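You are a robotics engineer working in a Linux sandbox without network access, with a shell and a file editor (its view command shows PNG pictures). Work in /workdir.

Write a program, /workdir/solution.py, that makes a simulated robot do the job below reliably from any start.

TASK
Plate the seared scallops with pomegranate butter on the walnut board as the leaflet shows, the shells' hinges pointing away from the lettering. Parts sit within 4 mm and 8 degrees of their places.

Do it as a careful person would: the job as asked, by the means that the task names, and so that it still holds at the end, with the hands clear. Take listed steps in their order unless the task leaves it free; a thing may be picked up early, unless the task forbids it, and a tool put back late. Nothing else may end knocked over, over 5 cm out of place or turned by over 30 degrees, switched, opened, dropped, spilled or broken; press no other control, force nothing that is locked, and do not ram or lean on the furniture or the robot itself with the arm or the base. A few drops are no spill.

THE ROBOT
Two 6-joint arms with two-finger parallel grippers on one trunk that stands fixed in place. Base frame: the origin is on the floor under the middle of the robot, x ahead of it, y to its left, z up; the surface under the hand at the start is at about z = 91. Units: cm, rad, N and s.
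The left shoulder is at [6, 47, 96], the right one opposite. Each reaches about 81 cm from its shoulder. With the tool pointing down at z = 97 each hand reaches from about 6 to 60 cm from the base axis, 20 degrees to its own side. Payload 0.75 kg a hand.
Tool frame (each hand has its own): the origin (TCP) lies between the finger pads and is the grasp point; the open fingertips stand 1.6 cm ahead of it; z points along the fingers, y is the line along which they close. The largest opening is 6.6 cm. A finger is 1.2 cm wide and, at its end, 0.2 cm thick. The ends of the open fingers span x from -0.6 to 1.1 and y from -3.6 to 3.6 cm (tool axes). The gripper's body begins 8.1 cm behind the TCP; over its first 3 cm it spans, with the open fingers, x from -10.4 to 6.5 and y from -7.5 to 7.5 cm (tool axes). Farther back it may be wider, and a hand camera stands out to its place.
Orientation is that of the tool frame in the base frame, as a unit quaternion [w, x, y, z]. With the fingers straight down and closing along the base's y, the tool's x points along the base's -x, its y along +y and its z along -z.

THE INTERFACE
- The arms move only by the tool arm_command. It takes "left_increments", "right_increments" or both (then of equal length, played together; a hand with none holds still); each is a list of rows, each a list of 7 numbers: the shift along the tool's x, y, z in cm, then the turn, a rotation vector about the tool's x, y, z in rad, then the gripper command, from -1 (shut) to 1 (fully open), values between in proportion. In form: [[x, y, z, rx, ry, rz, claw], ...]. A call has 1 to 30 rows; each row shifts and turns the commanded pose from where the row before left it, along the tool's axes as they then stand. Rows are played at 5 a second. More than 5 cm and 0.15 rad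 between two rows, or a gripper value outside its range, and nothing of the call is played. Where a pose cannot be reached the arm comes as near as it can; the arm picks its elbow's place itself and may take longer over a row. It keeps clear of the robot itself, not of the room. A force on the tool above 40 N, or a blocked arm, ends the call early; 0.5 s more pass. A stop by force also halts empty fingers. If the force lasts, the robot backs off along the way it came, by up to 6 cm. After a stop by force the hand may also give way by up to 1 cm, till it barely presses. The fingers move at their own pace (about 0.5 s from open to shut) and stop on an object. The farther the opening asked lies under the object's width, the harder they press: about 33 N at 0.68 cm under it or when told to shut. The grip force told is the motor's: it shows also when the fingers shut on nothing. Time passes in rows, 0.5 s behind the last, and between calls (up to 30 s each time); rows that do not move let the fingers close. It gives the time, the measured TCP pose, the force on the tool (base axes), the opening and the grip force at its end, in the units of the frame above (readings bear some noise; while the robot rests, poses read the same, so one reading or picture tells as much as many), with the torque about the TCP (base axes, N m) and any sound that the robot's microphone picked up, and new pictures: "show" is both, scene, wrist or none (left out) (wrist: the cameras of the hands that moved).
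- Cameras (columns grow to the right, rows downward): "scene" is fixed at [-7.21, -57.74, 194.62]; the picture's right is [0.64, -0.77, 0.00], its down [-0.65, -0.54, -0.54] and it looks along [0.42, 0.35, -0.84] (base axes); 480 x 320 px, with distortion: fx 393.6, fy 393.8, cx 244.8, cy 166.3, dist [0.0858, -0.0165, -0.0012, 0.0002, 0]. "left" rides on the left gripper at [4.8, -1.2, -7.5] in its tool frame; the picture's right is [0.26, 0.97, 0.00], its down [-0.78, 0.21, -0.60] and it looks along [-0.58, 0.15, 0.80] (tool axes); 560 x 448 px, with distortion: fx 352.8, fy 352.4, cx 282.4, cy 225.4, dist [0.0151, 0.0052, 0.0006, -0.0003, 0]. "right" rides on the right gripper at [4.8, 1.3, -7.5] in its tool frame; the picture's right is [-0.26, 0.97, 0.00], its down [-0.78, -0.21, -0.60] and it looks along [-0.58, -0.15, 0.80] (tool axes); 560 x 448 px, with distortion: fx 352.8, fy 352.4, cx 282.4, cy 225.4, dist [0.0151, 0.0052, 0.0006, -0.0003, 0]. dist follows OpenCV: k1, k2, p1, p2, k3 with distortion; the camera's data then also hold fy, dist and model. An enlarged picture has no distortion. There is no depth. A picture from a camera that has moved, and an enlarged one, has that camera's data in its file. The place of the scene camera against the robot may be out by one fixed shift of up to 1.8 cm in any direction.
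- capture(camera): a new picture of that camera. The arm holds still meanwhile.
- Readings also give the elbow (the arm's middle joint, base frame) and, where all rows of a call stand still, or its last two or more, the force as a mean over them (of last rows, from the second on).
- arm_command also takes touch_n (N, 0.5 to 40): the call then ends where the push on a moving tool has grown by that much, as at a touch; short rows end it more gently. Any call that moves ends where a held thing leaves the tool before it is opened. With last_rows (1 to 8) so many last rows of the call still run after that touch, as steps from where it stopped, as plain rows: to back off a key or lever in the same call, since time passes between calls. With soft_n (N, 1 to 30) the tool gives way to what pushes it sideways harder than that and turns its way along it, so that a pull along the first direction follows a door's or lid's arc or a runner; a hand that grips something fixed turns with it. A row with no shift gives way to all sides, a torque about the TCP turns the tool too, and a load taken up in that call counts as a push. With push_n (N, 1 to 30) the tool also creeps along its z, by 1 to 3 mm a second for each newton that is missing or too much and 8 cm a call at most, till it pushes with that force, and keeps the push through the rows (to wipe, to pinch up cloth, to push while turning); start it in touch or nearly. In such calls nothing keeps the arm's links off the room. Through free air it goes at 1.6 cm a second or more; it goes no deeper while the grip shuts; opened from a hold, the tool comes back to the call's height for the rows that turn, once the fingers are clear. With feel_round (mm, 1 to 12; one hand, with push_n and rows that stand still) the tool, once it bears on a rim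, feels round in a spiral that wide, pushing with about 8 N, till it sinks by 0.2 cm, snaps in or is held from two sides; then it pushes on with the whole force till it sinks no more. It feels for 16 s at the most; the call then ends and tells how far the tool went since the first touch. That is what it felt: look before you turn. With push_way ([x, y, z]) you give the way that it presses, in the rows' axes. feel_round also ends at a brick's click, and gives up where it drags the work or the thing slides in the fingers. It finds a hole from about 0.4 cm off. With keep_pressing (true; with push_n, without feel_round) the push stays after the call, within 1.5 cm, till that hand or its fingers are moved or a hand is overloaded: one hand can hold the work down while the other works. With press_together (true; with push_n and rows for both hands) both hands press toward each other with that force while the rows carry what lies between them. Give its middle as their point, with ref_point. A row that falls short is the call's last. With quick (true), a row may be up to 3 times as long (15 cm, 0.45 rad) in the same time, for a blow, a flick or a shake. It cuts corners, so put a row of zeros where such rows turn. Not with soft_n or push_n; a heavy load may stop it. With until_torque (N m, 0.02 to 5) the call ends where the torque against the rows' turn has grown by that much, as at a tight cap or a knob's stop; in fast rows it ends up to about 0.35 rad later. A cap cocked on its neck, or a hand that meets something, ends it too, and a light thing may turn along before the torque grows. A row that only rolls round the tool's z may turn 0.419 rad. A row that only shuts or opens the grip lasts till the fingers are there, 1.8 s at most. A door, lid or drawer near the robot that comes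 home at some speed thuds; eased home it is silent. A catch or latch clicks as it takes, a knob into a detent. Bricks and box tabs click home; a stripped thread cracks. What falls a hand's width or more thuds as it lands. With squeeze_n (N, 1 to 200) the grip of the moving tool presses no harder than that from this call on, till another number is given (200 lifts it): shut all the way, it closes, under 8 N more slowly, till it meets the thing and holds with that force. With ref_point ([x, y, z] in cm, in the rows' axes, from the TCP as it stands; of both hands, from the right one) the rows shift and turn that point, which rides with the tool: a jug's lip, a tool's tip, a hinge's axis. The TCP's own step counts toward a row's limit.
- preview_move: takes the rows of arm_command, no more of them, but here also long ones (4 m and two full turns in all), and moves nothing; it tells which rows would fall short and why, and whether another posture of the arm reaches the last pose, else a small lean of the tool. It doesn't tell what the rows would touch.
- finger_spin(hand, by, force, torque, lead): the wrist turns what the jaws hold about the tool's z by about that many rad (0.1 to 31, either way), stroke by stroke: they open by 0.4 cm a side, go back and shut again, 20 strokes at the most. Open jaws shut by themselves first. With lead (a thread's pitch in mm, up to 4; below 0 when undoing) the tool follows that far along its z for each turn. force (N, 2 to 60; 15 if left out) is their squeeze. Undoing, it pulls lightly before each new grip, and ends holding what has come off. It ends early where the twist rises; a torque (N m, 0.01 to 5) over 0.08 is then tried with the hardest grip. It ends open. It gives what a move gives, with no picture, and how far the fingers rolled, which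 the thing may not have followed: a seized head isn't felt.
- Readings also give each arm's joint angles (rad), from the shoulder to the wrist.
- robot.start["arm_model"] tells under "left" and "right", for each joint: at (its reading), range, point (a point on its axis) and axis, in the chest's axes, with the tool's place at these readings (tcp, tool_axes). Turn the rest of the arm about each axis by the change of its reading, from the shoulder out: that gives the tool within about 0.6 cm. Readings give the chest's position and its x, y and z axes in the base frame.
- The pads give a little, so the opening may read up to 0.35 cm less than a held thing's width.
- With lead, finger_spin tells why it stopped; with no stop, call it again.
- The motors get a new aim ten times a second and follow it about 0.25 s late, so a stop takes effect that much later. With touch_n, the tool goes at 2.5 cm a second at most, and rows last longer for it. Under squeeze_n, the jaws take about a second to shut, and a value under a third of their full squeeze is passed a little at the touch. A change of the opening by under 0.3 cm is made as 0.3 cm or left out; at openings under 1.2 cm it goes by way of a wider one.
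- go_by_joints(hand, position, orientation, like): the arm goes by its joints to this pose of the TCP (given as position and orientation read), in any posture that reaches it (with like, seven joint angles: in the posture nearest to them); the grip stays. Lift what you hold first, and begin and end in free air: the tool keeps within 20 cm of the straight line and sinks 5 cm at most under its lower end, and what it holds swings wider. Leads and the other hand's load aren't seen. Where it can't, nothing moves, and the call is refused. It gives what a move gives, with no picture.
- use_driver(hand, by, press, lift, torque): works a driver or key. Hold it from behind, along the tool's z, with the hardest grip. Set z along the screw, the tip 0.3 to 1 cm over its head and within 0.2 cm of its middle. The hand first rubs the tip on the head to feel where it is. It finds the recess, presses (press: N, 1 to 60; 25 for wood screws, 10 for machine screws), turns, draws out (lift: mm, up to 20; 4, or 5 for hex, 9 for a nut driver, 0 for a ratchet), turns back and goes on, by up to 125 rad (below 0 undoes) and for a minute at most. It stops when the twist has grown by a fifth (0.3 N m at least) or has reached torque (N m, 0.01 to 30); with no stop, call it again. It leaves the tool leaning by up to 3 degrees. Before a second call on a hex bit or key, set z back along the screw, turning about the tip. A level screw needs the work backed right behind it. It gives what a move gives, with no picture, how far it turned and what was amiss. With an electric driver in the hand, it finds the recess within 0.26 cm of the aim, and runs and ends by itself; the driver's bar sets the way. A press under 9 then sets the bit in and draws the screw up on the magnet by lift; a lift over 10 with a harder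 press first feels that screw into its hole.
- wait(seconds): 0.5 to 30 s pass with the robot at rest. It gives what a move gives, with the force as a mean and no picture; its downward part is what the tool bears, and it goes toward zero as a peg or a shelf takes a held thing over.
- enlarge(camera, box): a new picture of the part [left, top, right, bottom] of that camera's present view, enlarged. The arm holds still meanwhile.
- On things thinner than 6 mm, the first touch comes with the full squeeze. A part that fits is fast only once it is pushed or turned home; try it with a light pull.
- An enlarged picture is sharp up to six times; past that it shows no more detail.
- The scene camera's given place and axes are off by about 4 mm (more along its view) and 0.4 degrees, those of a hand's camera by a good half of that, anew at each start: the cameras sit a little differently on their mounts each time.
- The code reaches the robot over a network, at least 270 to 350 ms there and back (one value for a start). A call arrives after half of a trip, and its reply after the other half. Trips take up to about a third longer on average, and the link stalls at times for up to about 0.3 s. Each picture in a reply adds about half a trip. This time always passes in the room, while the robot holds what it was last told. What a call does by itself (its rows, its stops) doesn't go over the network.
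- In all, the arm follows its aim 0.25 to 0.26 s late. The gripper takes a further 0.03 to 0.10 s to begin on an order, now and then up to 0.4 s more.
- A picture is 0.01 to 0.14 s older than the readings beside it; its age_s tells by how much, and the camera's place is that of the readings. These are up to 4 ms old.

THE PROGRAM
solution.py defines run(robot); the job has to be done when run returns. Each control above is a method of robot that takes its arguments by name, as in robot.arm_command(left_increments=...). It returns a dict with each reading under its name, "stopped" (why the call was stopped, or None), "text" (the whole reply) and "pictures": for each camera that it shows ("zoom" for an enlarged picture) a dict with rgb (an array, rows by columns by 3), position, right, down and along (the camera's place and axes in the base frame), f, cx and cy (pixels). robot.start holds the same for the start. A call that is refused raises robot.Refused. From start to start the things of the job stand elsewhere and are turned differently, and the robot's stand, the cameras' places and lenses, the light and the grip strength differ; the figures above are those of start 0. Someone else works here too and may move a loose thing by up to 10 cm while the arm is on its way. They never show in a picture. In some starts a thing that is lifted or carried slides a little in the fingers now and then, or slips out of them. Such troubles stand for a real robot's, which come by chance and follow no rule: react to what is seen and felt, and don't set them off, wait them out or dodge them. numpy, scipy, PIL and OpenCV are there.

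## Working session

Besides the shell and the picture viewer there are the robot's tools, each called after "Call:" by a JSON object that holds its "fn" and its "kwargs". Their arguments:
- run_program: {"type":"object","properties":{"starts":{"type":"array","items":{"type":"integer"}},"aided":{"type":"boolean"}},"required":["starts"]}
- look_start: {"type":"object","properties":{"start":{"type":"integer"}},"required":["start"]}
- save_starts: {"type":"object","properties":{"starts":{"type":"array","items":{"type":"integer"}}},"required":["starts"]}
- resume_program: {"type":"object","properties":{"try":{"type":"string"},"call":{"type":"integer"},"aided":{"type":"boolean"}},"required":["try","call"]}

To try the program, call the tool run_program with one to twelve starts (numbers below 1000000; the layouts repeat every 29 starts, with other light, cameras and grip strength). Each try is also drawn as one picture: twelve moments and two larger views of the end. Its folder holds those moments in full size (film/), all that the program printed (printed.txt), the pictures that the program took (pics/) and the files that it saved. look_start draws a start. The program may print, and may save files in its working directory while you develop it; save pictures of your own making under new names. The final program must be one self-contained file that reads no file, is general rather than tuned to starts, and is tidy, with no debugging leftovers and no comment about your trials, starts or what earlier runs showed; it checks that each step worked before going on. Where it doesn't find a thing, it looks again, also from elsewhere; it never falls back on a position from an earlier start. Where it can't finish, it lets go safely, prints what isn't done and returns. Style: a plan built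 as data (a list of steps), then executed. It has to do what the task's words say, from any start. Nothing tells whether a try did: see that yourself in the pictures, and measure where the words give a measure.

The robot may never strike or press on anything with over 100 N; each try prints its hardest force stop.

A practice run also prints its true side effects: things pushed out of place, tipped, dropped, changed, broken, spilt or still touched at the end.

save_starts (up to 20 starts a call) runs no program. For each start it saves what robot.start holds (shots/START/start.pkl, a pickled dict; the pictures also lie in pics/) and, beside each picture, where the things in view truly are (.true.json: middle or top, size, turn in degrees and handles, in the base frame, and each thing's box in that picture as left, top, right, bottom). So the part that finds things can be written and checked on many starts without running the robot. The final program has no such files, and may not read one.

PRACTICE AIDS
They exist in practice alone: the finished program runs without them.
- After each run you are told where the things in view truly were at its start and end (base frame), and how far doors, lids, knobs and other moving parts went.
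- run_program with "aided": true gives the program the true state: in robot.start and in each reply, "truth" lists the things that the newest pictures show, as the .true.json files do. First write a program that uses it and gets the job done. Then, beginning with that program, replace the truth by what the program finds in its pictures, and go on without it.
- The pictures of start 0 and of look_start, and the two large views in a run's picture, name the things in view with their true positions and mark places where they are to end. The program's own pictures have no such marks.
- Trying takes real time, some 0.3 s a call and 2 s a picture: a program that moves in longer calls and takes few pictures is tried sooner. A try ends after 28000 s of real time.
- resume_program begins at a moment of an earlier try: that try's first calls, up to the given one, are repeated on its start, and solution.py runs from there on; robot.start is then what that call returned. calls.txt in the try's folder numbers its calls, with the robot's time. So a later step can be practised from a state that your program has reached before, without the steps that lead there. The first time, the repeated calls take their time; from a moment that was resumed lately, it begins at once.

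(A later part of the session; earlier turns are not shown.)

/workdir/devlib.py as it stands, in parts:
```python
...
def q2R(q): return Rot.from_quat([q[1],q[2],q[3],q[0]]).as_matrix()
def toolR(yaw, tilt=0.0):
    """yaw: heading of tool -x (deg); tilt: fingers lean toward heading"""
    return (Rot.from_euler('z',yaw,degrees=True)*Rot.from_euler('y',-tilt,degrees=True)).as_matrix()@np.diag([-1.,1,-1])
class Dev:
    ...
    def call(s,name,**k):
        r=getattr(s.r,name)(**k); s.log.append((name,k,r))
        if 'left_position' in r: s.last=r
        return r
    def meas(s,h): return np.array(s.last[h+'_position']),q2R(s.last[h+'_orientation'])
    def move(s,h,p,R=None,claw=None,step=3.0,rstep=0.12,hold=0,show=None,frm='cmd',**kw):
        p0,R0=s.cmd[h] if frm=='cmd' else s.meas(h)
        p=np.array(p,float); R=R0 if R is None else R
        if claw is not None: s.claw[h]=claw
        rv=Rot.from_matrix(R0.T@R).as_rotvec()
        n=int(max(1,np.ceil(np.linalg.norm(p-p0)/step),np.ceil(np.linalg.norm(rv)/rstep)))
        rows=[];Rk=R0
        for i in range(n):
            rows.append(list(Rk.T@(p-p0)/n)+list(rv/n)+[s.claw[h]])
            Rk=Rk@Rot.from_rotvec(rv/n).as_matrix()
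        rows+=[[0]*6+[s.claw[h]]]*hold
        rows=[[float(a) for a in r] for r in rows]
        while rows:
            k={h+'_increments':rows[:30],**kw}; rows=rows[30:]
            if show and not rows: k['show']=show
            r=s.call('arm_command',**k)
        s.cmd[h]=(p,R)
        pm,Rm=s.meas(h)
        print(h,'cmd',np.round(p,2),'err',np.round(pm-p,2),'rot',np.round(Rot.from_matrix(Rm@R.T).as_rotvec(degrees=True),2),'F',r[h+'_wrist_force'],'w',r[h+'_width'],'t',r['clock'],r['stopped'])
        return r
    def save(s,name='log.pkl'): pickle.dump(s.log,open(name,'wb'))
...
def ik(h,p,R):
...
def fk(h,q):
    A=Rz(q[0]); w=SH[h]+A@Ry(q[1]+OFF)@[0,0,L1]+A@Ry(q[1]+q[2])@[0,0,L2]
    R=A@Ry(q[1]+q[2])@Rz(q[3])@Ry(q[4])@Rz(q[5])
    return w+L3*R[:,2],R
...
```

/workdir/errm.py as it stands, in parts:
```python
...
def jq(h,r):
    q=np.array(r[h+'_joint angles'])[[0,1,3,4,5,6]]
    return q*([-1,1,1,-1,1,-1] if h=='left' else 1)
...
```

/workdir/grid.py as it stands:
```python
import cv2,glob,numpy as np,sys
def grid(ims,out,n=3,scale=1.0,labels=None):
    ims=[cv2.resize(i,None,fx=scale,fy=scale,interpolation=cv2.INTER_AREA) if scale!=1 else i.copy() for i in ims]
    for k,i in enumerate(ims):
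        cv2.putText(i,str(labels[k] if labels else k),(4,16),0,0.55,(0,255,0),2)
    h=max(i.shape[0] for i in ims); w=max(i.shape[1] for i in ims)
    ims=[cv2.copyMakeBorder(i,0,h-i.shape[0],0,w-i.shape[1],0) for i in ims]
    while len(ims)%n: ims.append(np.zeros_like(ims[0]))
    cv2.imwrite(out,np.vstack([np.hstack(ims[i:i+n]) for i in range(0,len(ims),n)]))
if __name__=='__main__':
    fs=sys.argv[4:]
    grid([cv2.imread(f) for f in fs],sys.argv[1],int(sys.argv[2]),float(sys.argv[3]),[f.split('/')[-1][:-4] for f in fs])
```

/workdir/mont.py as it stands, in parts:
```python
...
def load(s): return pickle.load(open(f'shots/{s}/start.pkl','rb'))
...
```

```bash
cd /workdir; cat > fric2.py <<'EOF'
from errm import *
L=pickle.load(open(sys.argv[1]+'/log.pkl','rb'))
for h in ('left','right'):
    p0=np.array(L[0][2][h+'_position']);R0=q2R(L[0][2][h+'_orientation'])
    p,R=np.zeros(3),np.eye(3); S=[]
    for n,k,r in L[1:]:
        if h+'_increments' not in k: continue
        ps=[(p,R)]
        for row in k[h+'_increments']:
            p=p+R@row[:3]; R=R@Rot.from_rotvec(row[3:6]).as_matrix()
            if any(row[:6]): ps.append((p,R))
        S.append((ps[-2],ps[-1],ik(h,r[h+'_position'],q2R(r[h+'_orientation']))[0]))
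    def data(x):
        P=p0+x[:3];Q=Rot.from_rotvec(x[3:6]).as_matrix()@R0; D=[]
        for a,b,qm in S:
            qa=ik(h,P+Q@a[0],Q@a[1])[0]; qb=ik(h,P+Q@b[0],Q@b[1])[0]
            if qa is None or qb is None: D.append((0*qm,0*qm,qm)); continue
            D.append((qb-qa,qm-qb,qm))
        return np.degrees(np.array(D))
    def f(x):
        D=data(x); return (D[:,1]-x[6:12]+x[12:18]*np.tanh(D[:,0]/0.3)).ravel()
    x=least_squares(f,np.zeros(18),loss='soft_l1',f_scale=0.1,diff_step=None,x_scale=[1,1,1,.02,.02,.02]+[1]*12).x
    print(h,x[:3],p0+x[:3],np.degrees(x[3:6]),Rot.from_matrix(Rot.from_rotvec(x[3:6]).as_matrix()@R0).as_quat().round(4).tolist(),'bias',x[6:12],'fric',x[12:],'sd',f(x).reshape(-1,6).std(0))
    D=data(x)
    for j in range(6):
        o=np.argsort(D[:,0,j])[::2]
        print(h,j,' '.join(f'{D[i,0,j]:.1f}:{D[i,1,j]:.2f}' for i in o))
EOF
python3 fric2.py runs/006_start0
```

```text
left [0.46 0.47 0.67] [ 28.62   6.78 112.99] [-1.25 -0.46  0.82] [-0.0042, 1.0, -0.004, -0.001] bias [-0.87  0.82 -0.34  0.24  0.53  0.16] fric [0.1  0.5  0.52 0.2  0.24 0.17] sd [0.16 0.29 0.36 0.14 0.22 0.2 ]
left 0 -4.6:-0.91 -3.7:-0.87 -3.1:-0.90 -2.8:-0.69 -2.5:-0.92 -2.3:-0.79 -2.2:-1.10 -2.2:-0.94 -1.9:-0.69 -1.9:-0.83 -1.4:-0.64 -1.4:-0.49 -0.8:-0.80 -0.2:-0.85 0.3:-0.77 1.6:-1.07 2.2:-0.76 2.9:-1.08 3.7:-0.92 4.7:-1.11 4.8:-0.75 6.1:-0.81 6.9:-0.94
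left 1 -5.4:1.71 -3.2:1.61 -2.4:1.24 -1.5:1.37 -1.5:0.67 -0.7:1.29 -0.5:1.17 -0.0:1.73 0.2:0.47 0.3:0.32 0.9:-0.14 1.0:0.47 1.5:0.07 1.8:0.23 2.3:0.37 2.7:0.47 2.7:0.03 2.8:0.25 3.0:0.45 3.7:0.16 4.2:0.11 5.7:-0.00 7.4:0.46
left 2 -13.1:-0.18 -9.2:-0.16 -7.1:0.39 -6.5:0.39 -5.2:0.94 -4.7:0.15 -4.0:0.95 -3.5:0.38 -3.2:0.15 -2.0:-0.09 -1.1:0.16 -0.9:0.28 -0.6:-0.47 -0.3:-0.22 -0.2:-0.00 -0.1:-0.73 0.1:-0.92 0.6:-0.91 1.2:-0.89 1.7:-0.46 2.4:-0.71 3.6:-0.99 5.3:-0.74
left 3 -3.2:0.72 -1.9:0.74 -1.3:0.51 -1.1:0.53 -0.7:0.28 -0.4:0.40 -0.3:0.45 -0.2:0.38 -0.1:0.22 -0.1:0.57 -0.0:0.21 0.1:0.12 0.2:0.05 0.3:0.09 0.3:0.15 0.5:0.01 0.7:-0.03 0.7:0.24 0.9:-0.15 0.9:0.19 1.2:0.02 1.6:-0.11 1.8:0.21
left 4 -6.5:0.93 -4.6:0.73 -2.8:1.04 -2.5:0.64 -2.0:0.51 -1.9:0.62 -1.1:0.79 -1.1:0.71 -0.7:0.26 -0.2:0.72 0.4:0.47 0.6:0.42 1.0:0.18 1.3:0.30 1.6:0.22 1.9:0.03 2.4:0.49 2.6:0.12 3.0:0.04 3.6:0.20 4.4:-0.16 4.6:0.27 6.0:0.65
left 5 -8.5:0.66 -6.8:0.20 -4.4:0.26 -4.1:0.33 -4.0:0.84 -2.7:0.54 -2.1:0.15 -1.5:0.30 -1.2:0.15 -0.8:0.16 -0.3:0.35 0.2:-0.02 0.4:0.00 1.1:0.28 1.3:0.48 1.5:0.01 1.9:-0.08 3.2:-0.12 4.0:-0.33 5.5:0.11 6.3:0.02 6.8:-0.20 8.5:-0.08
right [-0.28 -0.09  0.64] [ 28.2  -21.14 116.57] [ 0.78 -0.77  0.22] [-0.0019, 1.0, 0.0028, 0.0027] bias [-0.21  1.26  0.29 -0.06 -0.02 -0.09] fric [0.09 0.63 0.33 0.17 0.18 0.18] sd [0.16 0.36 0.31 0.15 0.23 0.18]
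right 0 -4.0:-0.20 -2.7:-0.26 -2.2:-0.07 -1.6:-0.16 -1.2:0.13 -1.1:-0.22 -0.9:0.01 -0.8:-0.09 -0.7:-0.20 -0.5:-0.15 -0.4:0.01 -0.1:-0.07 0.0:-0.32 0.1:-0.36 0.4:-0.39 0.8:-0.22 0.8:-0.26 0.9:-0.24 1.0:-0.33 1.2:-0.40 1.5:-0.44 2.3:-0.12 3.2:-0.44
right 1 -3.6:1.66 -2.1:1.90 -1.8:2.04 -1.5:2.15 -1.4:1.89 -1.3:1.90 -0.8:2.23 -0.5:1.97 0.1:1.43 0.3:0.57 0.3:1.31 0.4:1.42 0.6:0.86 0.7:1.60 1.7:0.69 2.2:0.52 2.3:0.26 2.5:0.43 2.8:0.44 3.4:0.39 3.9:0.44 4.3:0.46 5.4:0.78
right 2 -10.1:0.39 -7.9:0.15 -6.7:0.54 -6.1:0.69 -5.2:0.97 -3.8:0.82 -3.5:0.24 -2.5:0.80 -1.6:0.58 -1.5:0.73 -0.9:0.66 -0.7:0.54 -0.1:0.37 0.3:0.25 0.7:-0.12 1.0:-0.16 1.2:-0.51 1.3:0.20 1.4:-0.10 2.0:-0.05 2.3:-0.05 3.4:-0.11 3.8:0.36
right 3 -3.6:0.39 -3.4:0.13 -1.6:-0.04 -1.3:-0.06 -1.2:0.20 -0.9:-0.03 -0.6:0.20 -0.3:-0.00 -0.1:-0.25 -0.0:-0.00 0.1:0.05 0.4:-0.14 0.5:0.03 0.6:-0.30 0.7:-0.20 0.9:-0.21 1.0:-0.24 1.2:-0.26 1.3:-0.27 1.5:0.09 1.5:-0.21 1.8:-0.45 2.3:-0.29
right 4 -6.5:0.01 -3.6:-0.12 -3.2:0.17 -3.0:0.74 -2.8:0.06 -1.7:0.30 -0.8:0.02 -0.7:0.11 -0.5:0.16 -0.4:-0.09 -0.3:0.08 0.5:-0.22 0.6:0.07 1.1:0.39 1.7:0.12 2.2:-0.44 2.5:0.02 2.6:-0.35 3.2:-0.36 4.0:-0.26 4.1:-0.31 4.5:-0.14 6.6:0.13
right 5 -10.0:0.09 -7.2:-0.10 -7.0:0.19 -6.8:0.10 -6.4:0.22 -5.1:0.20 -5.0:0.04 -4.5:0.13 -4.3:0.43 -3.7:-0.01 -2.8:0.19 -2.0:0.30 -1.4:-0.34 0.8:-0.36 1.2:-0.12 3.2:-0.39 5.0:-0.28 5.5:-0.27 5.7:-0.35 5.9:-0.34 6.0:-0.41 7.3:-0.44 7.5:-0.24
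```

```bash
cd /workdir; cat > e3.py <<'EOF'
FR=np.radians([0.10,0.5,0.4,0.18,0.2,0.17])
class Ctl(Dev):
    def __init__(s,robot):
        super().__init__(robot)
        for h in s.cmd: s.cmd[h]=(s.cmd[h][0]+[0,0,0.65],toolR(0))
        s.st={h:np.zeros(6) for h in s.cmd}
    def fine(s,h,p,R,n=6,tol=0.05):
        qt=ik(h,p,R)[0]; out=[]
        for it in range(n):
            pm,Rm=s.meas(h); qm=ik(h,pm,Rm)[0]; qc=ik(h,*s.cmd[h])[0]
            e=qt-qm; out.append(np.round((pm-p)*10,1).tolist())
            if it and np.linalg.norm(pm-p)<tol: break
            dead=np.radians([0.03,0.03,0.04,0.1,0.1,0.2])
            dq=np.where(abs(e)>dead,e+(np.sign(e)-s.st[h])*FR*0.8,0)
            p1,R1=fk(h,qc+dq)
            import io,contextlib
            with contextlib.redirect_stdout(io.StringIO()):
                s.move(h,p1,R1,step=0.4 if np.linalg.norm(pm-p)<3 else 2.0,hold=1)
            dm=ik(h,*s.meas(h))[0]-qm
            s.st[h]=np.where(abs(dm)>np.radians([.04,.05,.08,.12,.12,.15]),np.sign(dm),np.clip(s.st[h]+dq/FR,-1,1))
        print(np.round(p,1).tolist(),out,np.round(Rot.from_matrix(s.meas(h)[1]@R.T).as_rotvec(degrees=True),2).tolist())
def run(robot):
    d=Ctl(robot); h='left'
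    d.move('right',[22,-25,120],toolR(30))
    print(robot.preview_move(left_increments=[[0,0,0,0,0,0,1]])['text'])
    for p,R in(([36,30,104],toolR(-20)),([52,15,103],toolR(-35,20)),([30,-10,102],toolR(-65,30))):
        d.move(h,np.array(p)+[0,0,6],R)
        for dz in(3,1.5,0.5,0,):
            d.fine(h,np.array(p)+[0,0,dz],R)
        for dp in([0.2,0,0],[0.2,0.2,0],[0,0,0.2],[-0.3,0,0]):
            d.fine(h,np.array(p)+dp,R)
        d.move(h,np.array(p)+[0,0,8],R)
    def zoom(X,size):
        p=d.last['pictures'][h]; Y=np.array([p['right'],p['down'],p['along']])@(np.array(X)-p['position'])
        u,v=p['cx']+p['f']*Y[0]/Y[2],p['cy']+p['f']*Y[1]/Y[2]; w=size*p['f']/Y[2]/2
        d.call('enlarge',camera=h,box=[int(max(0,u-w)),int(max(0,v-w*.8)),int(min(560,u+w)),int(min(448,v+w*.8))])
    S=np.array([36.7,37.3,92.5])
    d.move(h,[36.7,48,106],toolR(-90,0))
    d.move(h,[36.7,46,97],toolR(-90,35),hold=2,show='wrist'); zoom(S,11)
    d.move(h,[36.7,46,100],toolR(-90,15),hold=2,show='wrist'); zoom(S,11)
    d.move(h,[44,37,106],toolR(0,0))
    S=np.array([50.6,55.4,92.5])
    d.move(h,[42,55,97],toolR(0,35),hold=2,show='wrist'); zoom(S,11)
    d.move(h,[44,49,98],toolR(45,25),hold=2,show='wrist'); zoom(S,11)
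    d.move(h,[44,44,106],toolR(0,0))
    S=np.array([36.7,37.3,92.5])
    d.move(h,[36.7,37.3,103],toolR(0,-25),hold=2,show='wrist'); zoom(S,11)
    d.move(h,[33.7,30,104],toolR(-90,0))
    d.move(h,[33.7,27,97],toolR(-90,30),hold=2,show='wrist'); zoom([33.7,20.2,92.7],8)
    d.move(h,[33.7,27,110],toolR(-30,0))
    for c in(0.5,0,-0.5,-1):
        d.move(h,[33.7,27,110],toolR(-30,0),claw=c,hold=6,show='wrist')
    d.move(h,[30,45,115],toolR(0,0),claw=1)
    h='right'
    d.move(h,[27,-22,106],toolR(0,0))
    d.move(h,[28,-22,97],toolR(0,35),hold=2,show='wrist'); zoom([35.2,-22.1,92.5],8)
    d.move(h,[28,-22,104],toolR(0,0)); d.move(h,[44,-20,104],toolR(0,0))
    d.move(h,[43,-20,98],toolR(0,30),hold=2,show='wrist'); zoom([50.3,-22,92.8],8)
    d.move(h,[40,-20,104],toolR(0,0)); d.move(h,[32,-20,104],toolR(90,0))
    d.move(h,[31,-19,98],toolR(90,25),hold=2,show='wrist'); zoom([33,-13,92],8)
    d.move(h,[31,-19,110],toolR(90,0))
    d.save()
EOF
cat devlib.py e3.py > solution.py
```

```text
(no output)
```

Call:
{"fn": "run_program", "kwargs": {"starts": [0]}}

```text
start 0: the program ran to its end; ended at 298 s after 180 calls; force stops 0; side effects: none; picture: runs/007_start0/film.png
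truly, at the start (base frame, cm): walnut serving board middle [48.7, 5.3, 92.0], turned -87.0 degrees; shell dish middle [51.9, 35.9, 92.2], turned -80.0 degrees; seared king scallop middle [33.7, 20.2, 92.7], turned -87.0 degrees; pomegranate butter pat middle [33.2, -14.0, 92.0], turned -77.0 degrees; shell dish middle [36.7, 37.3, 92.2], turned -83.0 degrees; seared king scallop middle [34.0, 13.0, 92.7], turned -17.0 degrees; pomegranate butter pat middle [32.0, -7.6, 91.6], turned -159.0 degrees; shell dish middle [50.6, 55.4, 92.2], turned 99.0 degrees; seared king scallop middle [34.4, 5.9, 92.7], turned 53.0 degrees; pomegranate butter pat middle [44.4, -23.2, 91.6], turned -120.0 degrees; pomegranate jelly cup middle [50.3, -22.0, 92.8], turned -106.0 degrees; lemon half middle [35.2, -22.1, 92.5], turned -179.0 degrees; steel resting tray middle [34.0, 13.0, 91.4], turned -87.0 degrees; butter slate middle [36.6, -9.0, 91.3], turned -85.0 degrees; leaflet middle [43.5, -49.9, 104.3], turned -89.0 degrees; measuring jug middle [67.5, -26.0, 98.2], turned 20.0 degrees
truly, at the end (base frame, cm): walnut serving board middle [48.7, 5.3, 92.0], turned -87.0 degrees; shell dish middle [51.9, 35.9, 92.2], turned -80.0 degrees; seared king scallop middle [33.7, 20.2, 92.7], turned -87.0 degrees; pomegranate butter pat middle [33.2, -14.0, 92.0], turned -77.0 degrees; shell dish middle [42.7, 42.9, 92.2], turned -87.0 degrees; seared king scallop middle [34.0, 13.0, 92.7], turned -17.0 degrees; pomegranate butter pat middle [32.0, -7.6, 91.6], turned -159.0 degrees; shell dish middle [50.6, 55.4, 92.2], turned 99.0 degrees; seared king scallop middle [34.4, 5.9, 92.7], turned 53.0 degrees; pomegranate butter pat middle [44.4, -23.2, 91.6], turned -120.0 degrees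; pomegranate jelly cup middle [50.3, -22.0, 92.8], turned -106.0 degrees; lemon half middle [35.2, -22.1, 92.5], turned -179.0 degrees; butter slate middle [36.6, -9.0, 91.3], turned -85.0 degrees; leaflet middle [43.5, -49.9, 104.3], turned -89.0 degrees; steel resting tray middle [34.0, 13.0, 91.4], turned -87.0 degrees; measuring jug middle [67.5, -26.0, 98.2], turned 20.0 degrees
truly, parts that move: salt mill head turns from 0 (shut) to 360 (open) degrees: 0 at the start, 0 to 0 on the way, 0 at the end; steel roll-top box lid turns from 0 (shut) to 78 (open) degrees: -0 at the start, -0 to -0 on the way, -0 at the end; pepper mill head turns from 0 (shut) to 360 (open) degrees: -0 at the start, -0 to -0 on the way, -0 at the end
. 106.] err [-0.06  0.25 -0.65] rot [-0.11  1.15 -0.46] F [-9.3, 2.1, -4.6] w 6.59 t 240.0 None
left cmd [42. 55. 97.] err [ 0.2  -0.02 -0.75] rot [-0.37  1.65 -0.72] F [8.9, 2.8, 1.8] w 6.59 t 242.8 None
left cmd [44. 49. 98.] err [-0.16  0.04 -0.6 ] rot [-0.2   1.11 -0.54] F [-8.2, 2.0, -2.5] w 6.59 t 246.2 None
left cmd [ 44.  44. 106.] err [ 0.    0.08 -0.72] rot [ 0.11  0.92 -0.46] F [-10.2, -0.5, -5.2] w 6.59 t 249.4 None
left cmd [ 36.7  37.3 103. ] err [ 0.22  0.03 -0.11] rot [-0.01 -0.18 -0.58] F [1.8, -0.2, 2.0] w 6.59 t 251.5 None
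left cmd [ 33.7  30.  104. ] err [ 0.32  0.13 -0.74] rot [0.81 1.46 0.16] F [9.1, -4.6, 3.2] w 6.59 t 255.9 None
left cmd [33.7 27.  97. ] err [ 0.14 -0.01 -0.03] rot [ 0.18  0.44 -0.87] F [1.1, 0.0, 4.5] w 6.59 t 258.3 None
left cmd [ 33.7  27.  110. ] err [ 0.05  0.2  -0.52] rot [ 0.21  0.78 -0.63] F [-7.7, 5.8, -6.0] w 6.59 t 261.9 None
left cmd [ 33.7  27.  110. ] err [ 0.06  0.16 -0.48] rot [ 0.1   0.8  -0.63] F [-5.8, 4.6, -4.7] w 5.0 t 264.4 None
left cmd [ 33.7  27.  110. ] err [ 0.03  0.19 -0.42] rot [ 0.46  0.83 -0.63] F [-6.4, 4.1, -5.9] w 3.29 t 267.1 None
left cmd [ 33.7  27.  110. ] err [ 0.02  0.14 -0.4 ] rot [ 0.49  0.94 -0.63] F [-3.5, 3.2, -3.1] w 1.7 t 269.8 None
left cmd [ 33.7  27.  110. ] err [ 0.04  0.12 -0.37] rot [ 0.24  0.89 -0.6 ] F [-5.3, 2.8, -3.7] w 0.0 t 272.4 None
left cmd [ 30.  45. 115.] err [ 0.5  -0.07 -0.64] rot [ 0.    1.38 -0.69] F [5.6, -0.4, 0.8] w 6.59 t 274.9 None
right cmd [ 27. -22. 106.] err [-0.21 -0.08 -0.12] rot [-0.23  0.11  0.46] F [-0.5, 0.6, 4.0] w 6.59 t 277.0 None
right cmd [ 28. -22.  97.] err [-0.18 -0.14 -0.28] rot [-0.18  0.09 -0.18] F [-0.1, 0.5, 4.4] w 6.59 t 279.4 None
right cmd [ 28. -22. 104.] err [-0.34 -0.28 -0.72] rot [-0.46  0.    0.11] F [-4.4, -5.2, -4.3] w 6.59 t 282.3 None
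right cmd [ 44. -20. 104.] err [-0.26 -0.07 -0.86] rot [-0.46  0.57 -0.11] F [-9.9, -6.8, -3.7] w 6.59 t 284.4 None
right cmd [ 43. -20.  98.] err [-0.08 -0.04 -1.39] rot [-1.11  1.51 -0.3 ] F [7.8, 8.7, -0.3] w 6.59 t 286.8 None
right cmd [ 40. -20. 104.] err [-0.22 -0.16 -0.72] rot [-0.46  0.34  0.34] F [-7.5, -6.6, -3.5] w 6.59 t 289.3 None
right cmd [ 32. -20. 104.] err [ 0.11 -0.16 -1.07] rot [-1.05  1.05 -0.49] F [7.2, 6.3, 1.0] w 6.59 t 293.3 None
right cmd [ 31. -19.  98.] err [-0.08 -0.14 -0.92] rot [-1.    1.09  0.32] F [6.9, 5.9, 1.0] w 6.59 t 295.4 None
right cmd [ 31. -19. 110.] err [ 0.03 -0.13 -0.66] rot [-0.08  0.41  0.16] F [-4.9, -5.7, -4.7] w 6.59 t 297.8 None
```

```bash
cd /workdir; grep -v "^left cmd\|^right cmd" runs/007_start0/printed.txt | cut -c1-220; python3 grid.py view/a.png 3 1 $(ls runs/007_start0/pics/*zoom.png)
```

```text
every row is in reach
[36, 30, 107] [[1.5, -1.8, 22.7], [-0.7, 2.0, 0.8], [-0.2, 1.5, 0.9], [0.1, 0.4, -0.4], [0.0, -0.4, -0.2]] [0.11, -0.02, -0.15]
[36.0, 30.0, 105.5] [[0.0, -0.4, 14.8], [-0.9, -0.8, 2.0], [1.2, -0.6, -0.7], [-0.3, 0.7, -2.5], [-0.7, 0.8, 0.2], [0.0, -0.6, 0.9]] [0.05, -0.36, 0.08]
[36.0, 30.0, 104.5] [[0.2, -0.8, 11.1], [-0.9, -1.1, -0.5], [-0.9, 0.4, -0.7], [0.5, 0.5, 0.4], [0.9, 0.7, 0.7], [0.1, -0.2, 0.8]] [0.23, -0.04, 0.19]
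[36, 30, 104] [[0.3, 0.3, 5.4], [-0.2, -1.1, -0.2], [-0.5, 0.8, -0.4], [-0.2, 0.7, -1.1], [0.2, -0.8, -0.1], [0.2, 0.3, 1.5]] [-0.15, -0.21, 0.08]
[36.2, 30.0, 104.0] [[-0.7, -0.4, 1.8], [-0.4, 0.1, -0.7], [-1.5, -0.7, -0.9], [0.6, 0.3, -0.3], [0.5, 0.1, 0.0], [-0.3, -0.1, -0.2]] [-0.02, -0.11, 0.19]
[36.2, 30.2, 104.0] [[-0.3, -2.1, -0.2], [0.7, 0.1, 0.2], [0.0, 1.6, -1.4], [-1.6, -0.3, -1.1], [-0.6, -0.5, 0.8], [1.4, 0.1, 1.0]] [0.07, -0.25, 0.19]
[36.0, 30.0, 104.2] [[2.5, 2.7, -1.6], [-1.4, 0.3, -1.3], [0.4, -0.7, 1.5], [0.8, -0.8, 1.3], [-0.6, -0.7, -0.1], [1.0, 1.5, -1.9]] [0.25, 0.07, 0.19]
[35.7, 30.0, 104.0] [[2.1, 0.2, 1.5], [0.4, 0.3, 0.0], [-0.4, -0.7, -0.1], [0.7, 0.5, 0.3], [-0.1, 1.2, 0.2], [-2.3, 0.3, -3.1]] [-0.09, 0.13, 0.08]
[52, 15, 106] [[-0.2, 3.9, 21.7], [1.3, -4.1, -13.6], [-0.7, -0.9, 1.0], [-0.8, -0.9, 1.3], [1.4, -0.7, 1.7], [-0.9, 2.5, -1.3]] [-0.18, 0.12, -0.03]
[52.0, 15.0, 104.5] [[1.7, -1.4, 13.0], [1.2, -0.3, -8.6], [-0.2, 1.2, -2.5], [1.2, -2.0, 9.5], [0.4, -0.7, -1.1], [-1.0, -0.3, -1.7]] [-0.21, 0.15, 0.22]
[52.0, 15.0, 103.5] [[-1.0, -1.0, 9.3], [2.6, 2.4, 2.6], [-0.5, -0.7, -1.6], [-0.8, -0.5, -1.5], [0.3, -0.6, 2.4], [0.3, 0.2, -2.3]] [0.01, -0.05, 0.01]
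[52, 15, 103] [[0.2, 1.2, 3.2], [1.8, -0.1, 5.9], [-0.2, 0.2, -1.7], [-0.4, 0.3, 0.3], [0.1, -1.9, 0.7], [0.4, -0.4, -3.0]] [0.1, 0.3, 0.14]
[52.2, 15.0, 103.0] [[-0.8, 2.4, -3.0], [-1.2, 0.1, 3.5], [0.0, -0.5, 0.4], [0.9, -0.1, -8.6], [-0.2, -1.4, -6.6], [0.0, 0.4, -3.9]] [0.13, 0.26, -0.11]
[52.2, 15.2, 103.0] [[-1.0, -1.5, -1.8], [0.0, -0.5, 1.3], [0.3, -0.4, 0.8], [-0.1, 0.2, -0.2]] [0.18, 0.37, -0.23]
[52.0, 15.0, 103.2] [[1.9, 2.2, -2.2], [1.4, 0.1, -3.3], [-0.6, -1.2, -4.7], [1.2, 1.6, 0.9], [1.2, 0.8, -0.9], [-1.3, 0.7, 1.1]] [-0.12, 0.22, -0.14]
[51.7, 15.0, 103.0] [[2.6, -1.8, 0.6], [1.9, 0.5, -7.3], [0.7, 0.8, -0.4], [-1.4, -0.7, 0.1], [-1.5, -0.7, 0.3], [-1.5, -0.3, 3.3]] [-0.12, -0.01, 0.1]
[30, -10, 105] [[-3.2, -0.2, 23.8], [0.9, 1.2, -11.0], [0.8, 1.6, -1.3], [-0.4, -2.2, 1.3], [-1.1, 1.1, -0.5], [0.4, 0.6, 3.3]] [0.0, 0.05, 0.11]
[30.0, -10.0, 103.5] [[-0.1, 0.0, 13.6], [-0.2, -0.5, -2.1], [-0.4, 0.2, 1.2], [0.6, -0.1, 1.4], [-0.9, 2.0, 0.0], [0.6, -1.4, -2.5]] [0.43, 0.2, -0.01]
[30.0, -10.0, 102.5] [[0.4, -0.8, 4.7], [0.1, -0.5, 5.1], [-1.6, 1.2, 1.1], [1.9, 0.9, 7.3], [-0.4, -0.5, 1.2], [-1.1, -0.2, -1.2]] [0.13, -0.07, -0.11]
[30, -10, 102] [[0.5, 0.0, 5.3], [0.0, 0.6, -6.1], [1.0, 0.3, -1.4], [-0.5, 0.3, -3.4], [0.9, -1.2, 1.7], [-0.4, 0.9, 0.8]] [0.51, 0.12, -0.05]
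[30.2, -10.0, 102.0] [[-2.8, 1.0, -2.2], [-1.0, 0.3, -1.5], [-0.1, 0.9, -1.4], [0.5, -0.7, 0.6], [0.5, -0.3, -0.4], [-1.0, 0.9, -1.0]] [-0.25, -0.26, -0.17]
[30.2, -9.8, 102.0] [[1.0, -3.0, 0.7], [-0.5, 0.5, -3.6], [-0.8, 1.5, 2.0], [2.1, -0.3, -2.0], [-0.9, 0.5, -1.5], [-0.7, -0.9, 0.2]] [-0.17, -0.23, 0.16]
[30.0, -10.0, 102.2] [[3.0, 1.9, -1.1], [0.0, 1.2, 2.3], [-1.2, 0.7, 5.2], [2.1, -1.9, -6.7], [1.1, -0.2, -9.9], [-0.2, 0.6, 0.0]] [-0.17, -0.14, -0.13]
[29.7, -10.0, 102.0] [[3.2, -0.9, 3.4], [-0.4, 0.1, -1.4], [-0.5, 0.6, -1.1], [-1.2, 0.3, 3.0], [-0.5, 0.0, 3.2], [-0.1, 0.3, 1.2]] [-0.11, -0.28, 0.28]
```

View /workdir/view/a.png

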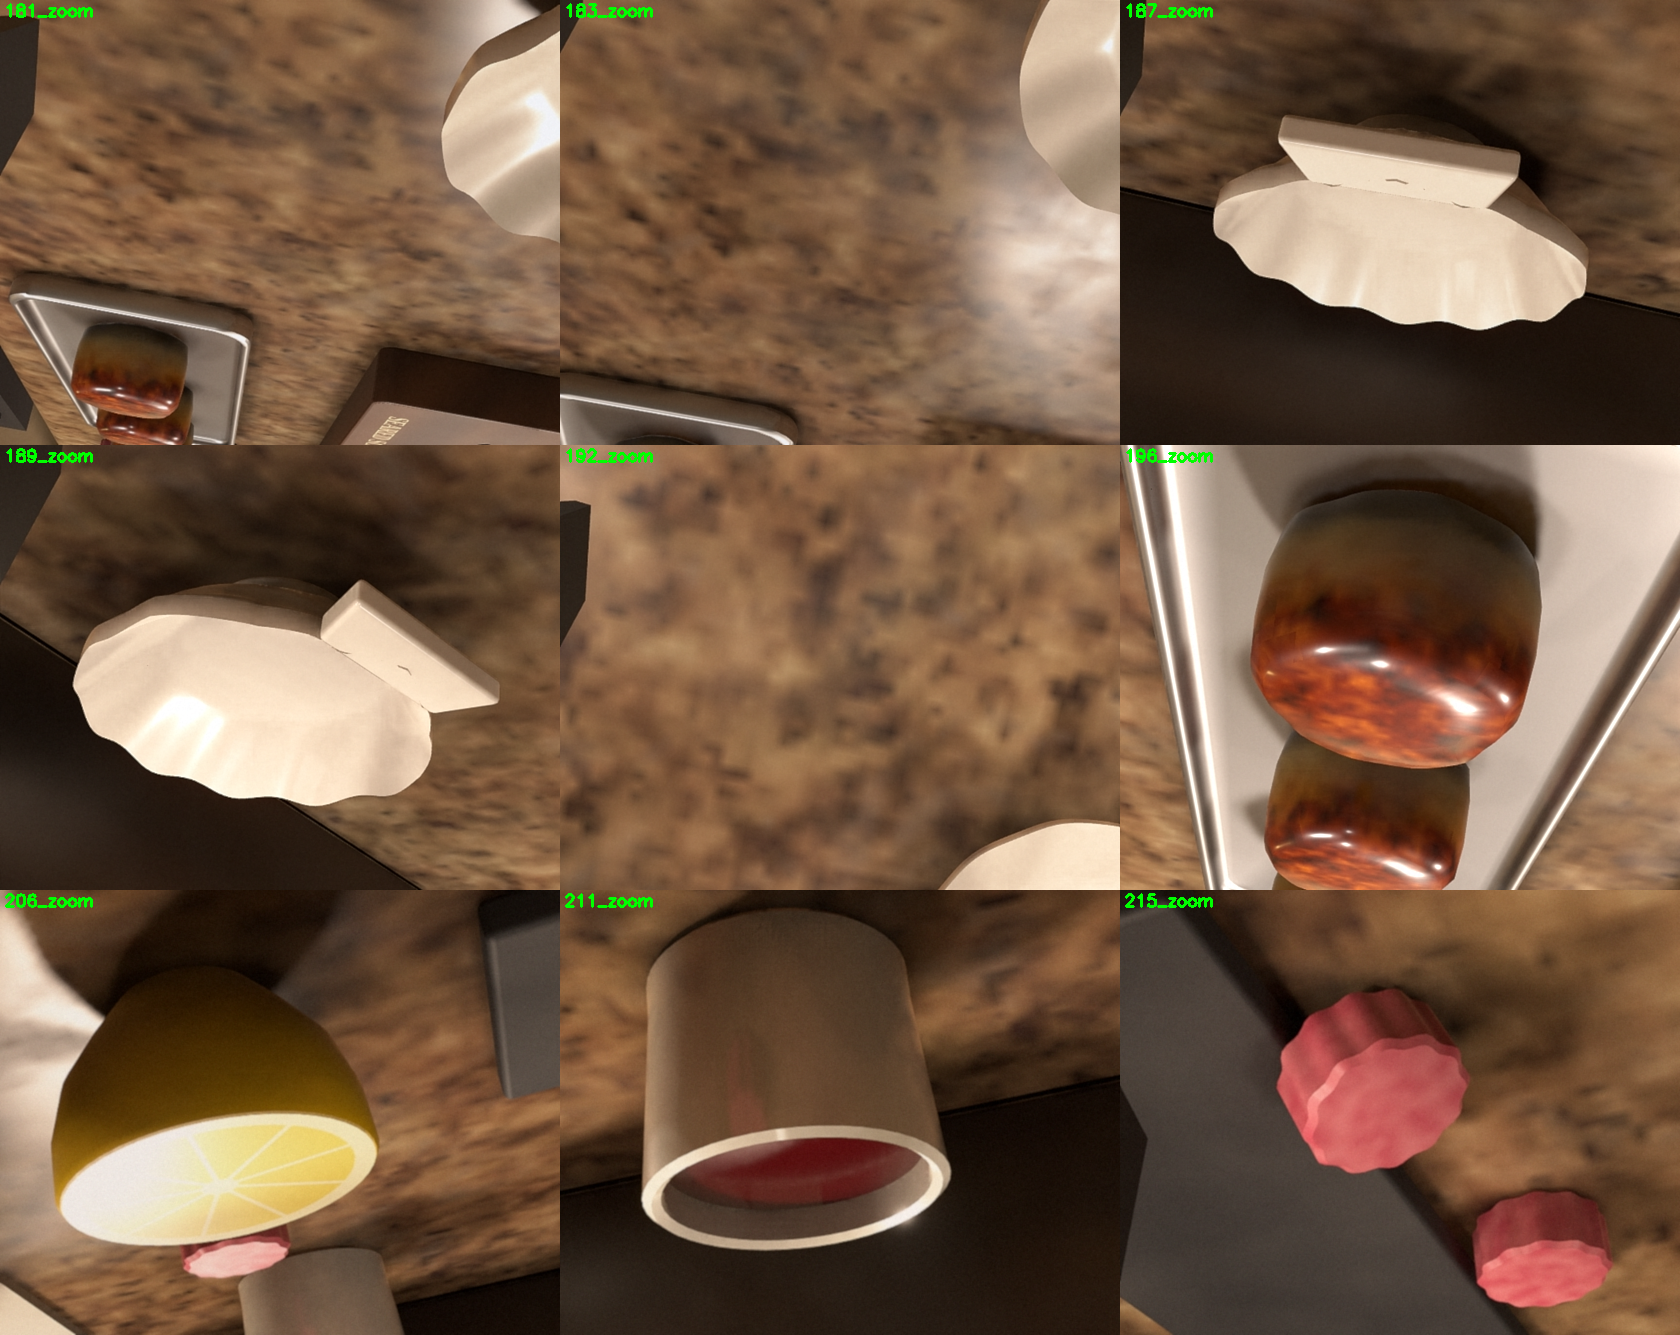

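```bash
cd /workdir; cat > fric3.py <<'EOF'
from errm import *
L=pickle.load(open(sys.argv[1]+'/log.pkl','rb')); a,b=int(sys.argv[2]),int(sys.argv[3])
h='left'
p=np.array(L[0][2][h+'_position'])+[0,0,.65];R=toolR(0); qc0=qm0=np.zeros(6)
for i,(n,k,r) in enumerate(L[1:]):
    if h+'_increments' not in k or n!='arm_command': continue
    for row in k[h+'_increments']:
        p=p+R@row[:3]; R=R@Rot.from_rotvec(row[3:6]).as_matrix()
    qc=ik(h,p,R)[0]; qm=ik(h,r[h+'_position'],q2R(r[h+'_orientation']))[0]
    f=lambda x:' '.join(f'{v:5.2f}' for v in np.degrees(x))
    if a<=i<b: print(i,len(k[h+'_increments']),r['clock'],'| dc',f((qc-qc0)[[0,1,2,4]]),'| dm',f((qm-qm0)[[0,1,2,4]]),'| lag',f((qm-qc)[[0,1,2,4]]),'|',f(jq(h,r)[[1,2]]),r[h+'_wrist_force'])
    qc0,qm0=qc,qm
EOF
python3 fric3.py runs/007_start0 50 100
```

```text
50 5 79.7 | dc  0.52 -1.59  0.31 -0.00 | dm  0.28 -1.62  0.17  0.13 | lag  0.01  1.66  0.32  0.06 | 28.82 50.82 [17.6, -13.0, 7.2]
51 2 81.0 | dc  0.09  0.00  0.14 -0.42 | dm -0.01 -0.01 -0.05  0.05 | lag -0.08  1.66  0.14  0.54 | 28.82 50.82 [-2.1, 0.6, -4.5]
52 4 82.8 | dc  0.10  0.83  0.18 -0.15 | dm  0.18 -0.01  0.06 -0.57 | lag -0.00  0.81  0.02  0.12 | 28.71 50.88 [3.3, -2.5, 2.3]
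53 3 84.3 | dc -0.24  0.18  0.12  0.73 | dm  0.01 -0.13  0.55  0.67 | lag  0.24  0.50  0.45  0.06 | 28.71 51.11 [-3.7, 2.4, -1.2]
54 3 85.8 | dc -0.08  0.98 -1.07 -0.58 | dm -0.02  0.71 -0.93 -0.29 | lag  0.31  0.24  0.58  0.35 | 29.39 50.42 [-8.0, 4.9, -2.6]
55 4 87.5 | dc -0.06 -1.97  5.09 -3.29 | dm -0.01 -0.37  4.61 -3.42 | lag  0.36  1.83  0.10  0.22 | 28.99 55.00 [16.8, -10.6, 5.4]
56 5 89.3 | dc -0.06 -0.80 -0.79  0.45 | dm -0.04 -0.76  0.18  0.14 | lag  0.38  1.87  1.07 -0.10 | 28.30 55.12 [1.0, -0.1, -5.2]
57 3 90.9 | dc  0.00 -0.04 -0.97  0.00 | dm -0.01 -0.04 -1.93  0.60 | lag  0.37  1.87  0.11  0.50 | 28.19 53.29 [-2.4, 2.9, -6.1]
58 5 92.9 | dc  0.00 -0.00  2.24 -0.93 | dm -0.12 -0.15  2.13 -1.32 | lag  0.25  1.73 -0.01  0.11 | 28.07 55.18 [15.6, -10.3, 5.7]
59 2 94.2 | dc  0.27  0.94 -1.16  1.03 | dm -0.03  0.01  0.00  0.42 | lag -0.05  0.79  1.16 -0.50 | 28.07 55.29 [-3.6, 2.4, -5.8]
60 2 95.5 | dc  0.14  0.18 -0.53  0.29 | dm  0.05  0.05 -0.26  0.11 | lag -0.15  0.66  1.43 -0.68 | 28.07 55.12 [-8.3, 5.8, -5.5]
61 3 96.9 | dc  0.09 -0.99  2.74 -2.24 | dm  0.45 -0.05  1.41 -1.50 | lag  0.21  1.60  0.09  0.05 | 28.07 56.38 [14.6, -10.7, 5.9]
62 3 98.4 | dc -0.52 -0.14  0.70 -0.42 | dm -0.46  0.02  0.68 -0.34 | lag  0.26  1.76  0.08  0.13 | 28.07 57.30 [12.3, -9.0, 2.7]
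63 2 99.7 | dc  0.27 -0.16  0.00  0.00 | dm -0.03 -0.10  0.14 -0.05 | lag -0.04  1.83  0.22  0.08 | 28.02 57.30 [9.0, -5.9, 0.3]
64 3 101.2 | dc  0.14 -0.07 -0.77 -0.00 | dm  0.16 -0.05 -0.56  0.17 | lag -0.03  1.85  0.43  0.25 | 28.02 56.72 [-1.5, 0.7, -5.9]
65 3 102.7 | dc  0.00  0.00  1.07 -0.52 | dm  0.01 -0.06  0.96 -0.72 | lag -0.02  1.78  0.32  0.05 | 27.90 57.70 [16.7, -11.8, 5.1]
66 2 104.0 | dc -0.00  0.85 -1.17  0.84 | dm  0.09 -0.16  0.16 -0.01 | lag  0.07  0.78  1.65 -0.80 | 27.79 57.70 [-3.2, 1.7, -4.6]
67 4 105.6 | dc -0.27  0.91  0.43 -0.81 | dm -0.01  0.07 -0.50 -0.17 | lag  0.33 -0.06  0.73 -0.15 | 27.90 57.30 [-1.0, 0.5, 2.9]
68 4 107.4 | dc -0.10  0.04  1.56 -0.33 | dm -0.03  0.16  0.98 -0.25 | lag  0.39  0.06  0.15 -0.07 | 28.02 58.33 [1.1, -1.3, 3.1]
69 5 109.3 | dc -0.07 -0.93 -0.70 -0.00 | dm -0.23  0.04 -0.46  0.49 | lag  0.23  1.03  0.39  0.42 | 28.02 57.93 [-6.1, 5.7, -3.9]
70 2 110.5 | dc  0.32 -0.22  1.04 -0.89 | dm  0.00 -0.01  0.05 -0.55 | lag -0.09  1.24 -0.60  0.75 | 28.02 57.98 [8.1, -5.3, 5.8]
71 2 111.8 | dc  0.16 -0.16  0.35 -0.00 | dm  0.19 -0.02  0.68 -0.43 | lag -0.06  1.38 -0.27  0.32 | 28.02 58.61 [10.4, -8.5, 4.6]
72 3 113.3 | dc  0.00 -0.14 -0.97  0.74 | dm  0.30 -0.03 -0.01  0.28 | lag  0.23  1.49  0.70 -0.14 | 27.90 58.61 [3.8, -3.0, -2.4]
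73 3 114.8 | dc -0.35  1.11 -1.02  0.41 | dm -0.23  0.05 -1.24  0.82 | lag  0.35  0.42  0.48  0.27 | 28.02 57.41 [-13.2, 9.4, -6.8]
74 3 116.2 | dc  0.20  0.26  0.86 -0.73 | dm -0.03 -0.09  0.84 -1.18 | lag  0.12  0.07  0.47 -0.18 | 28.02 57.98 [3.6, -2.3, 5.1]
75 3 117.7 | dc  0.07  1.15 -1.26  1.09 | dm  0.05  1.27 -0.71  0.93 | lag  0.09  0.18  1.02 -0.35 | 29.11 57.58 [-14.3, 8.9, -4.4]
76 5 119.5 | dc -0.00 -1.71  0.73 -0.47 | dm  0.03 -0.05 -0.29  0.29 | lag  0.12  1.85  0.01  0.41 | 29.11 57.18 [10.4, -7.8, 1.3]
77 2 120.8 | dc  0.00 -0.86  1.01 -0.76 | dm -0.03 -0.77  0.91 -0.83 | lag  0.09  1.94 -0.09  0.35 | 28.42 58.10 [15.7, -11.1, 4.4]
78 3 122.3 | dc -0.00 -0.09 -1.18  0.70 | dm  0.04 -0.15 -0.16  0.35 | lag  0.13  1.87  0.94 -0.00 | 28.07 58.10 [1.4, -1.3, -5.7]
79 2 123.6 | dc  0.18 -0.23  0.73 -0.48 | dm  0.14 -0.29 -0.02 -0.17 | lag  0.10  1.81  0.19  0.31 | 27.90 57.98 [13.9, -10.2, 3.7]
80 4 125.3 | dc  0.03  0.86  0.16  0.00 | dm -0.01 -0.16  0.40 -0.48 | lag  0.06  0.79  0.43 -0.17 | 27.79 58.21 [5.3, -1.7, 2.1]
81 3 126.7 | dc  0.05  1.02 -0.94  0.81 | dm  0.11  0.51 -0.84  1.14 | lag  0.12  0.29  0.53  0.16 | 28.30 57.52 [-12.1, 8.8, -6.7]
82 3 128.2 | dc -0.55 -1.19  0.95 -0.65 | dm -0.47  0.02  0.23 -0.43 | lag  0.20  1.50 -0.19  0.37 | 28.30 57.81 [12.3, -7.1, 4.7]
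83 2 129.5 | dc  0.24 -0.41  0.09  0.42 | dm -0.05  0.03  0.15  0.15 | lag -0.09  1.93 -0.13  0.10 | 28.30 58.10 [14.0, -10.7, 3.3]
84 4 131.3 | dc  0.29 -0.44 -0.70 -0.00 | dm  0.46 -0.30 -0.47  0.34 | lag  0.08  2.07  0.09  0.45 | 28.02 57.41 [10.9, -7.9, 1.9]
85 3 132.8 | dc -0.49 -0.13  1.06 -0.71 | dm -0.12 -0.30  0.94 -1.09 | lag  0.45  1.90 -0.02  0.07 | 27.67 58.38 [15.8, -10.6, 4.2]
86 2 134.2 | dc -0.21  0.97 -1.17  1.01 | dm -0.40 -0.13 -0.27  0.80 | lag  0.27  0.80  0.87 -0.14 | 27.67 57.93 [-7.6, 6.6, -5.5]
87 4 135.9 | dc  0.34  1.09 -0.26 -0.43 | dm  0.09  0.55 -0.43 -0.07 | lag  0.02  0.26  0.70  0.22 | 28.07 57.58 [-10.1, 6.8, -2.5]
88 3 137.3 | dc -0.27 -1.71  2.28 -0.84 | dm  0.00  0.02  1.31 -0.60 | lag  0.29  1.99 -0.26  0.46 | 28.07 59.07 [15.5, -11.8, 4.2]
89 3 138.9 | dc -0.11 -0.93  0.33 -0.24 | dm -0.00 -0.84  0.23 -0.16 | lag  0.40  2.08 -0.36  0.54 | 27.27 59.19 [15.2, -9.7, 4.1]
90 2 140.3 | dc -0.11 -0.09  0.09 -0.00 | dm -0.24 -0.34  0.49 -0.31 | lag  0.27  1.83  0.04  0.23 | 26.87 59.82 [15.9, -11.7, 4.7]
91 3 141.8 | dc  0.29  1.05 -1.04  0.55 | dm -0.01 -0.02 -0.01  0.03 | lag -0.03  0.77  1.07 -0.29 | 26.87 59.82 [0.1, 0.0, -1.4]
92 2 143.1 | dc  0.14  0.26 -0.39  0.20 | dm  0.01 -0.11 -0.37  0.36 | lag -0.16  0.40  1.10 -0.13 | 26.87 59.19 [-10.0, 7.7, -5.6]
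93 4 144.8 | dc  0.13  1.17 -0.00 -0.48 | dm  0.24  0.90 -0.35 -0.44 | lag -0.05  0.12  0.75 -0.09 | 27.67 59.07 [-6.4, 4.3, 0.2]
94 3 146.3 | dc  0.04  6.86 -27.16 21.16 | dm  0.16  6.67 -26.28 20.42 | lag  0.07 -0.07  1.64 -0.83 | 34.38 32.72 [-14.1, 9.6, -9.5]
95 12 149.5 | dc -32.78  4.40  1.21 -15.58 | dm -33.02  4.89 -0.33 -14.18 | lag -0.16  0.42  0.10  0.58 | 39.30 32.31 [-8.1, 18.1, -7.9]
96 6 151.6 | dc  0.16 -4.36 12.09 -8.99 | dm  0.28 -3.17 12.53 -9.32 | lag -0.05  1.60  0.54  0.25 | 36.21 44.69 [8.7, -22.1, 6.6]
97 5 153.5 | dc -0.27 -0.38 -1.72  0.65 | dm -0.06 -0.49 -0.76  0.44 | lag  0.16  1.50  1.50  0.04 | 35.70 44.00 [0.4, 0.2, -5.7]
98 3 154.9 | dc -0.06  0.90 -0.32 -0.43 | dm -0.09 -0.04 -0.07 -0.98 | lag  0.13  0.56  1.76 -0.52 | 35.70 44.00 [5.8, -13.5, 4.2]
99 3 156.5 | dc  0.19  0.22 -0.26  1.19 | dm  0.02  0.07 -0.16  1.24 | lag -0.04  0.40  1.86 -0.47 | 35.58 44.00 [-1.1, 4.0, -4.1]
```

```bash
cd /workdir; cat > e4.py <<'EOF'
class Ctl(Dev):
    def __init__(s,robot):
        super().__init__(robot)
        for h in s.cmd: s.cmd[h]=(s.cmd[h][0]+[0,0,0.65],toolR(0))
    def qpath(s,h,qs,**kw):
        p0,R0=s.cmd[h]; rows=[]
        for q in qs:
            p,R=fk(h,q); rows.append([float(a) for a in [*(R0.T@(p-p0)),*Rot.from_matrix(R0.T@R).as_rotvec(),s.claw[h]]]); p0,R0=p,R
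        s.cmd[h]=(p0,R0)
        for i in range(0,len(rows),30): r=s.call('arm_command',**{h+'_increments':rows[i:i+30]},**kw)
        return r
def run(robot):
    d=Ctl(robot); h='left'
    d.move('right',[22,-25,120],toolR(30))
    P=lambda:d.meas(h)[0]
    fmt=lambda a:' '.join(f'{v:.1f}' for v in a)
    p,R=np.array([52,15,104.]),toolR(-35,20)
    d.move(h,p,R); q0=ik(h,p,R)[0]
    for j,st in((0,0.06),(1,0.15),(2,0.2),(4,0.15)):
        q=q0.copy(); d.qpath(h,[q]*3); e=np.eye(6)[j]; col=(fk(h,q+e*1e-4)[0]-fk(h,q)[0])/1e-4
        out=[];p0=P()
        for sg in [1]*14+[-1]*22:
            q=q+e*np.radians(st)*sg; d.qpath(h,[q]); out.append(np.degrees((P()-p0)@col/(col@col))/st)
        print('joint',j,'step',st,'mm/step',np.linalg.norm(col)*np.radians(st)*10,fmt(out))
    for p,R in((np.array([52,15,104.]),toolR(-35,20)),(np.array([36,30,104.]),toolR(-20))):
        line=lambda a,b,n:[ik(h,a+(b-a)*t,R)[0] for t in np.arange(1,n+1)/n]
        d.move(h,p+[0,0,6],R); d.qpath(h,line(p+[0,0,6],p+[0,0,1],10)); out=[]
        for k in range(20):
            d.qpath(h,[ik(h,p+[0,0,0.9-0.1*k],R)[0]]); out.append((P()-p)*10)
        for a in np.array(out).T: print('  desc',fmt(a))
        out=[]
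        for k in range(4): d.call('wait',seconds=1); out.append(fmt((P()-p)*10))
        print('  wait',out)
        for n in (5,12,25):
            out=[]
            for k in range(4):
                d.move(h,p+[(-1)**k*2,(k-1.5),6],R); d.move(h,p+[0,0,3],R); d.qpath(h,line(p+[0,0,3],p,n)); out.append(fmt((P()-p)*10))
            print('  rep',n,out)
        q0=ik(h,p,R)[0]; A=np.radians([0.4,1.3,1.1,0.5,0.6,0.4])
        for per in (1,2):
            out=[]
            for k in range(4):
                d.move(h,p+[(-1)**k*2,(k-1.5),2*(-1)**(k//2)],R); d.move(h,p,R)
                n=24//per
                d.qpath(h,[q0+A*(1-i/n*0.7)*(-1)**i for i in range(n) for _ in range(per)]+[q0]); out.append(fmt((P()-p)*10))
            print('  dither',per,out)
    d.save()
EOF
cat devlib.py e4.py | sed "s/^        print(h,'cmd'/        if 0: print(h,'cmd'/" > solution.py
```

```text
(no output)
```

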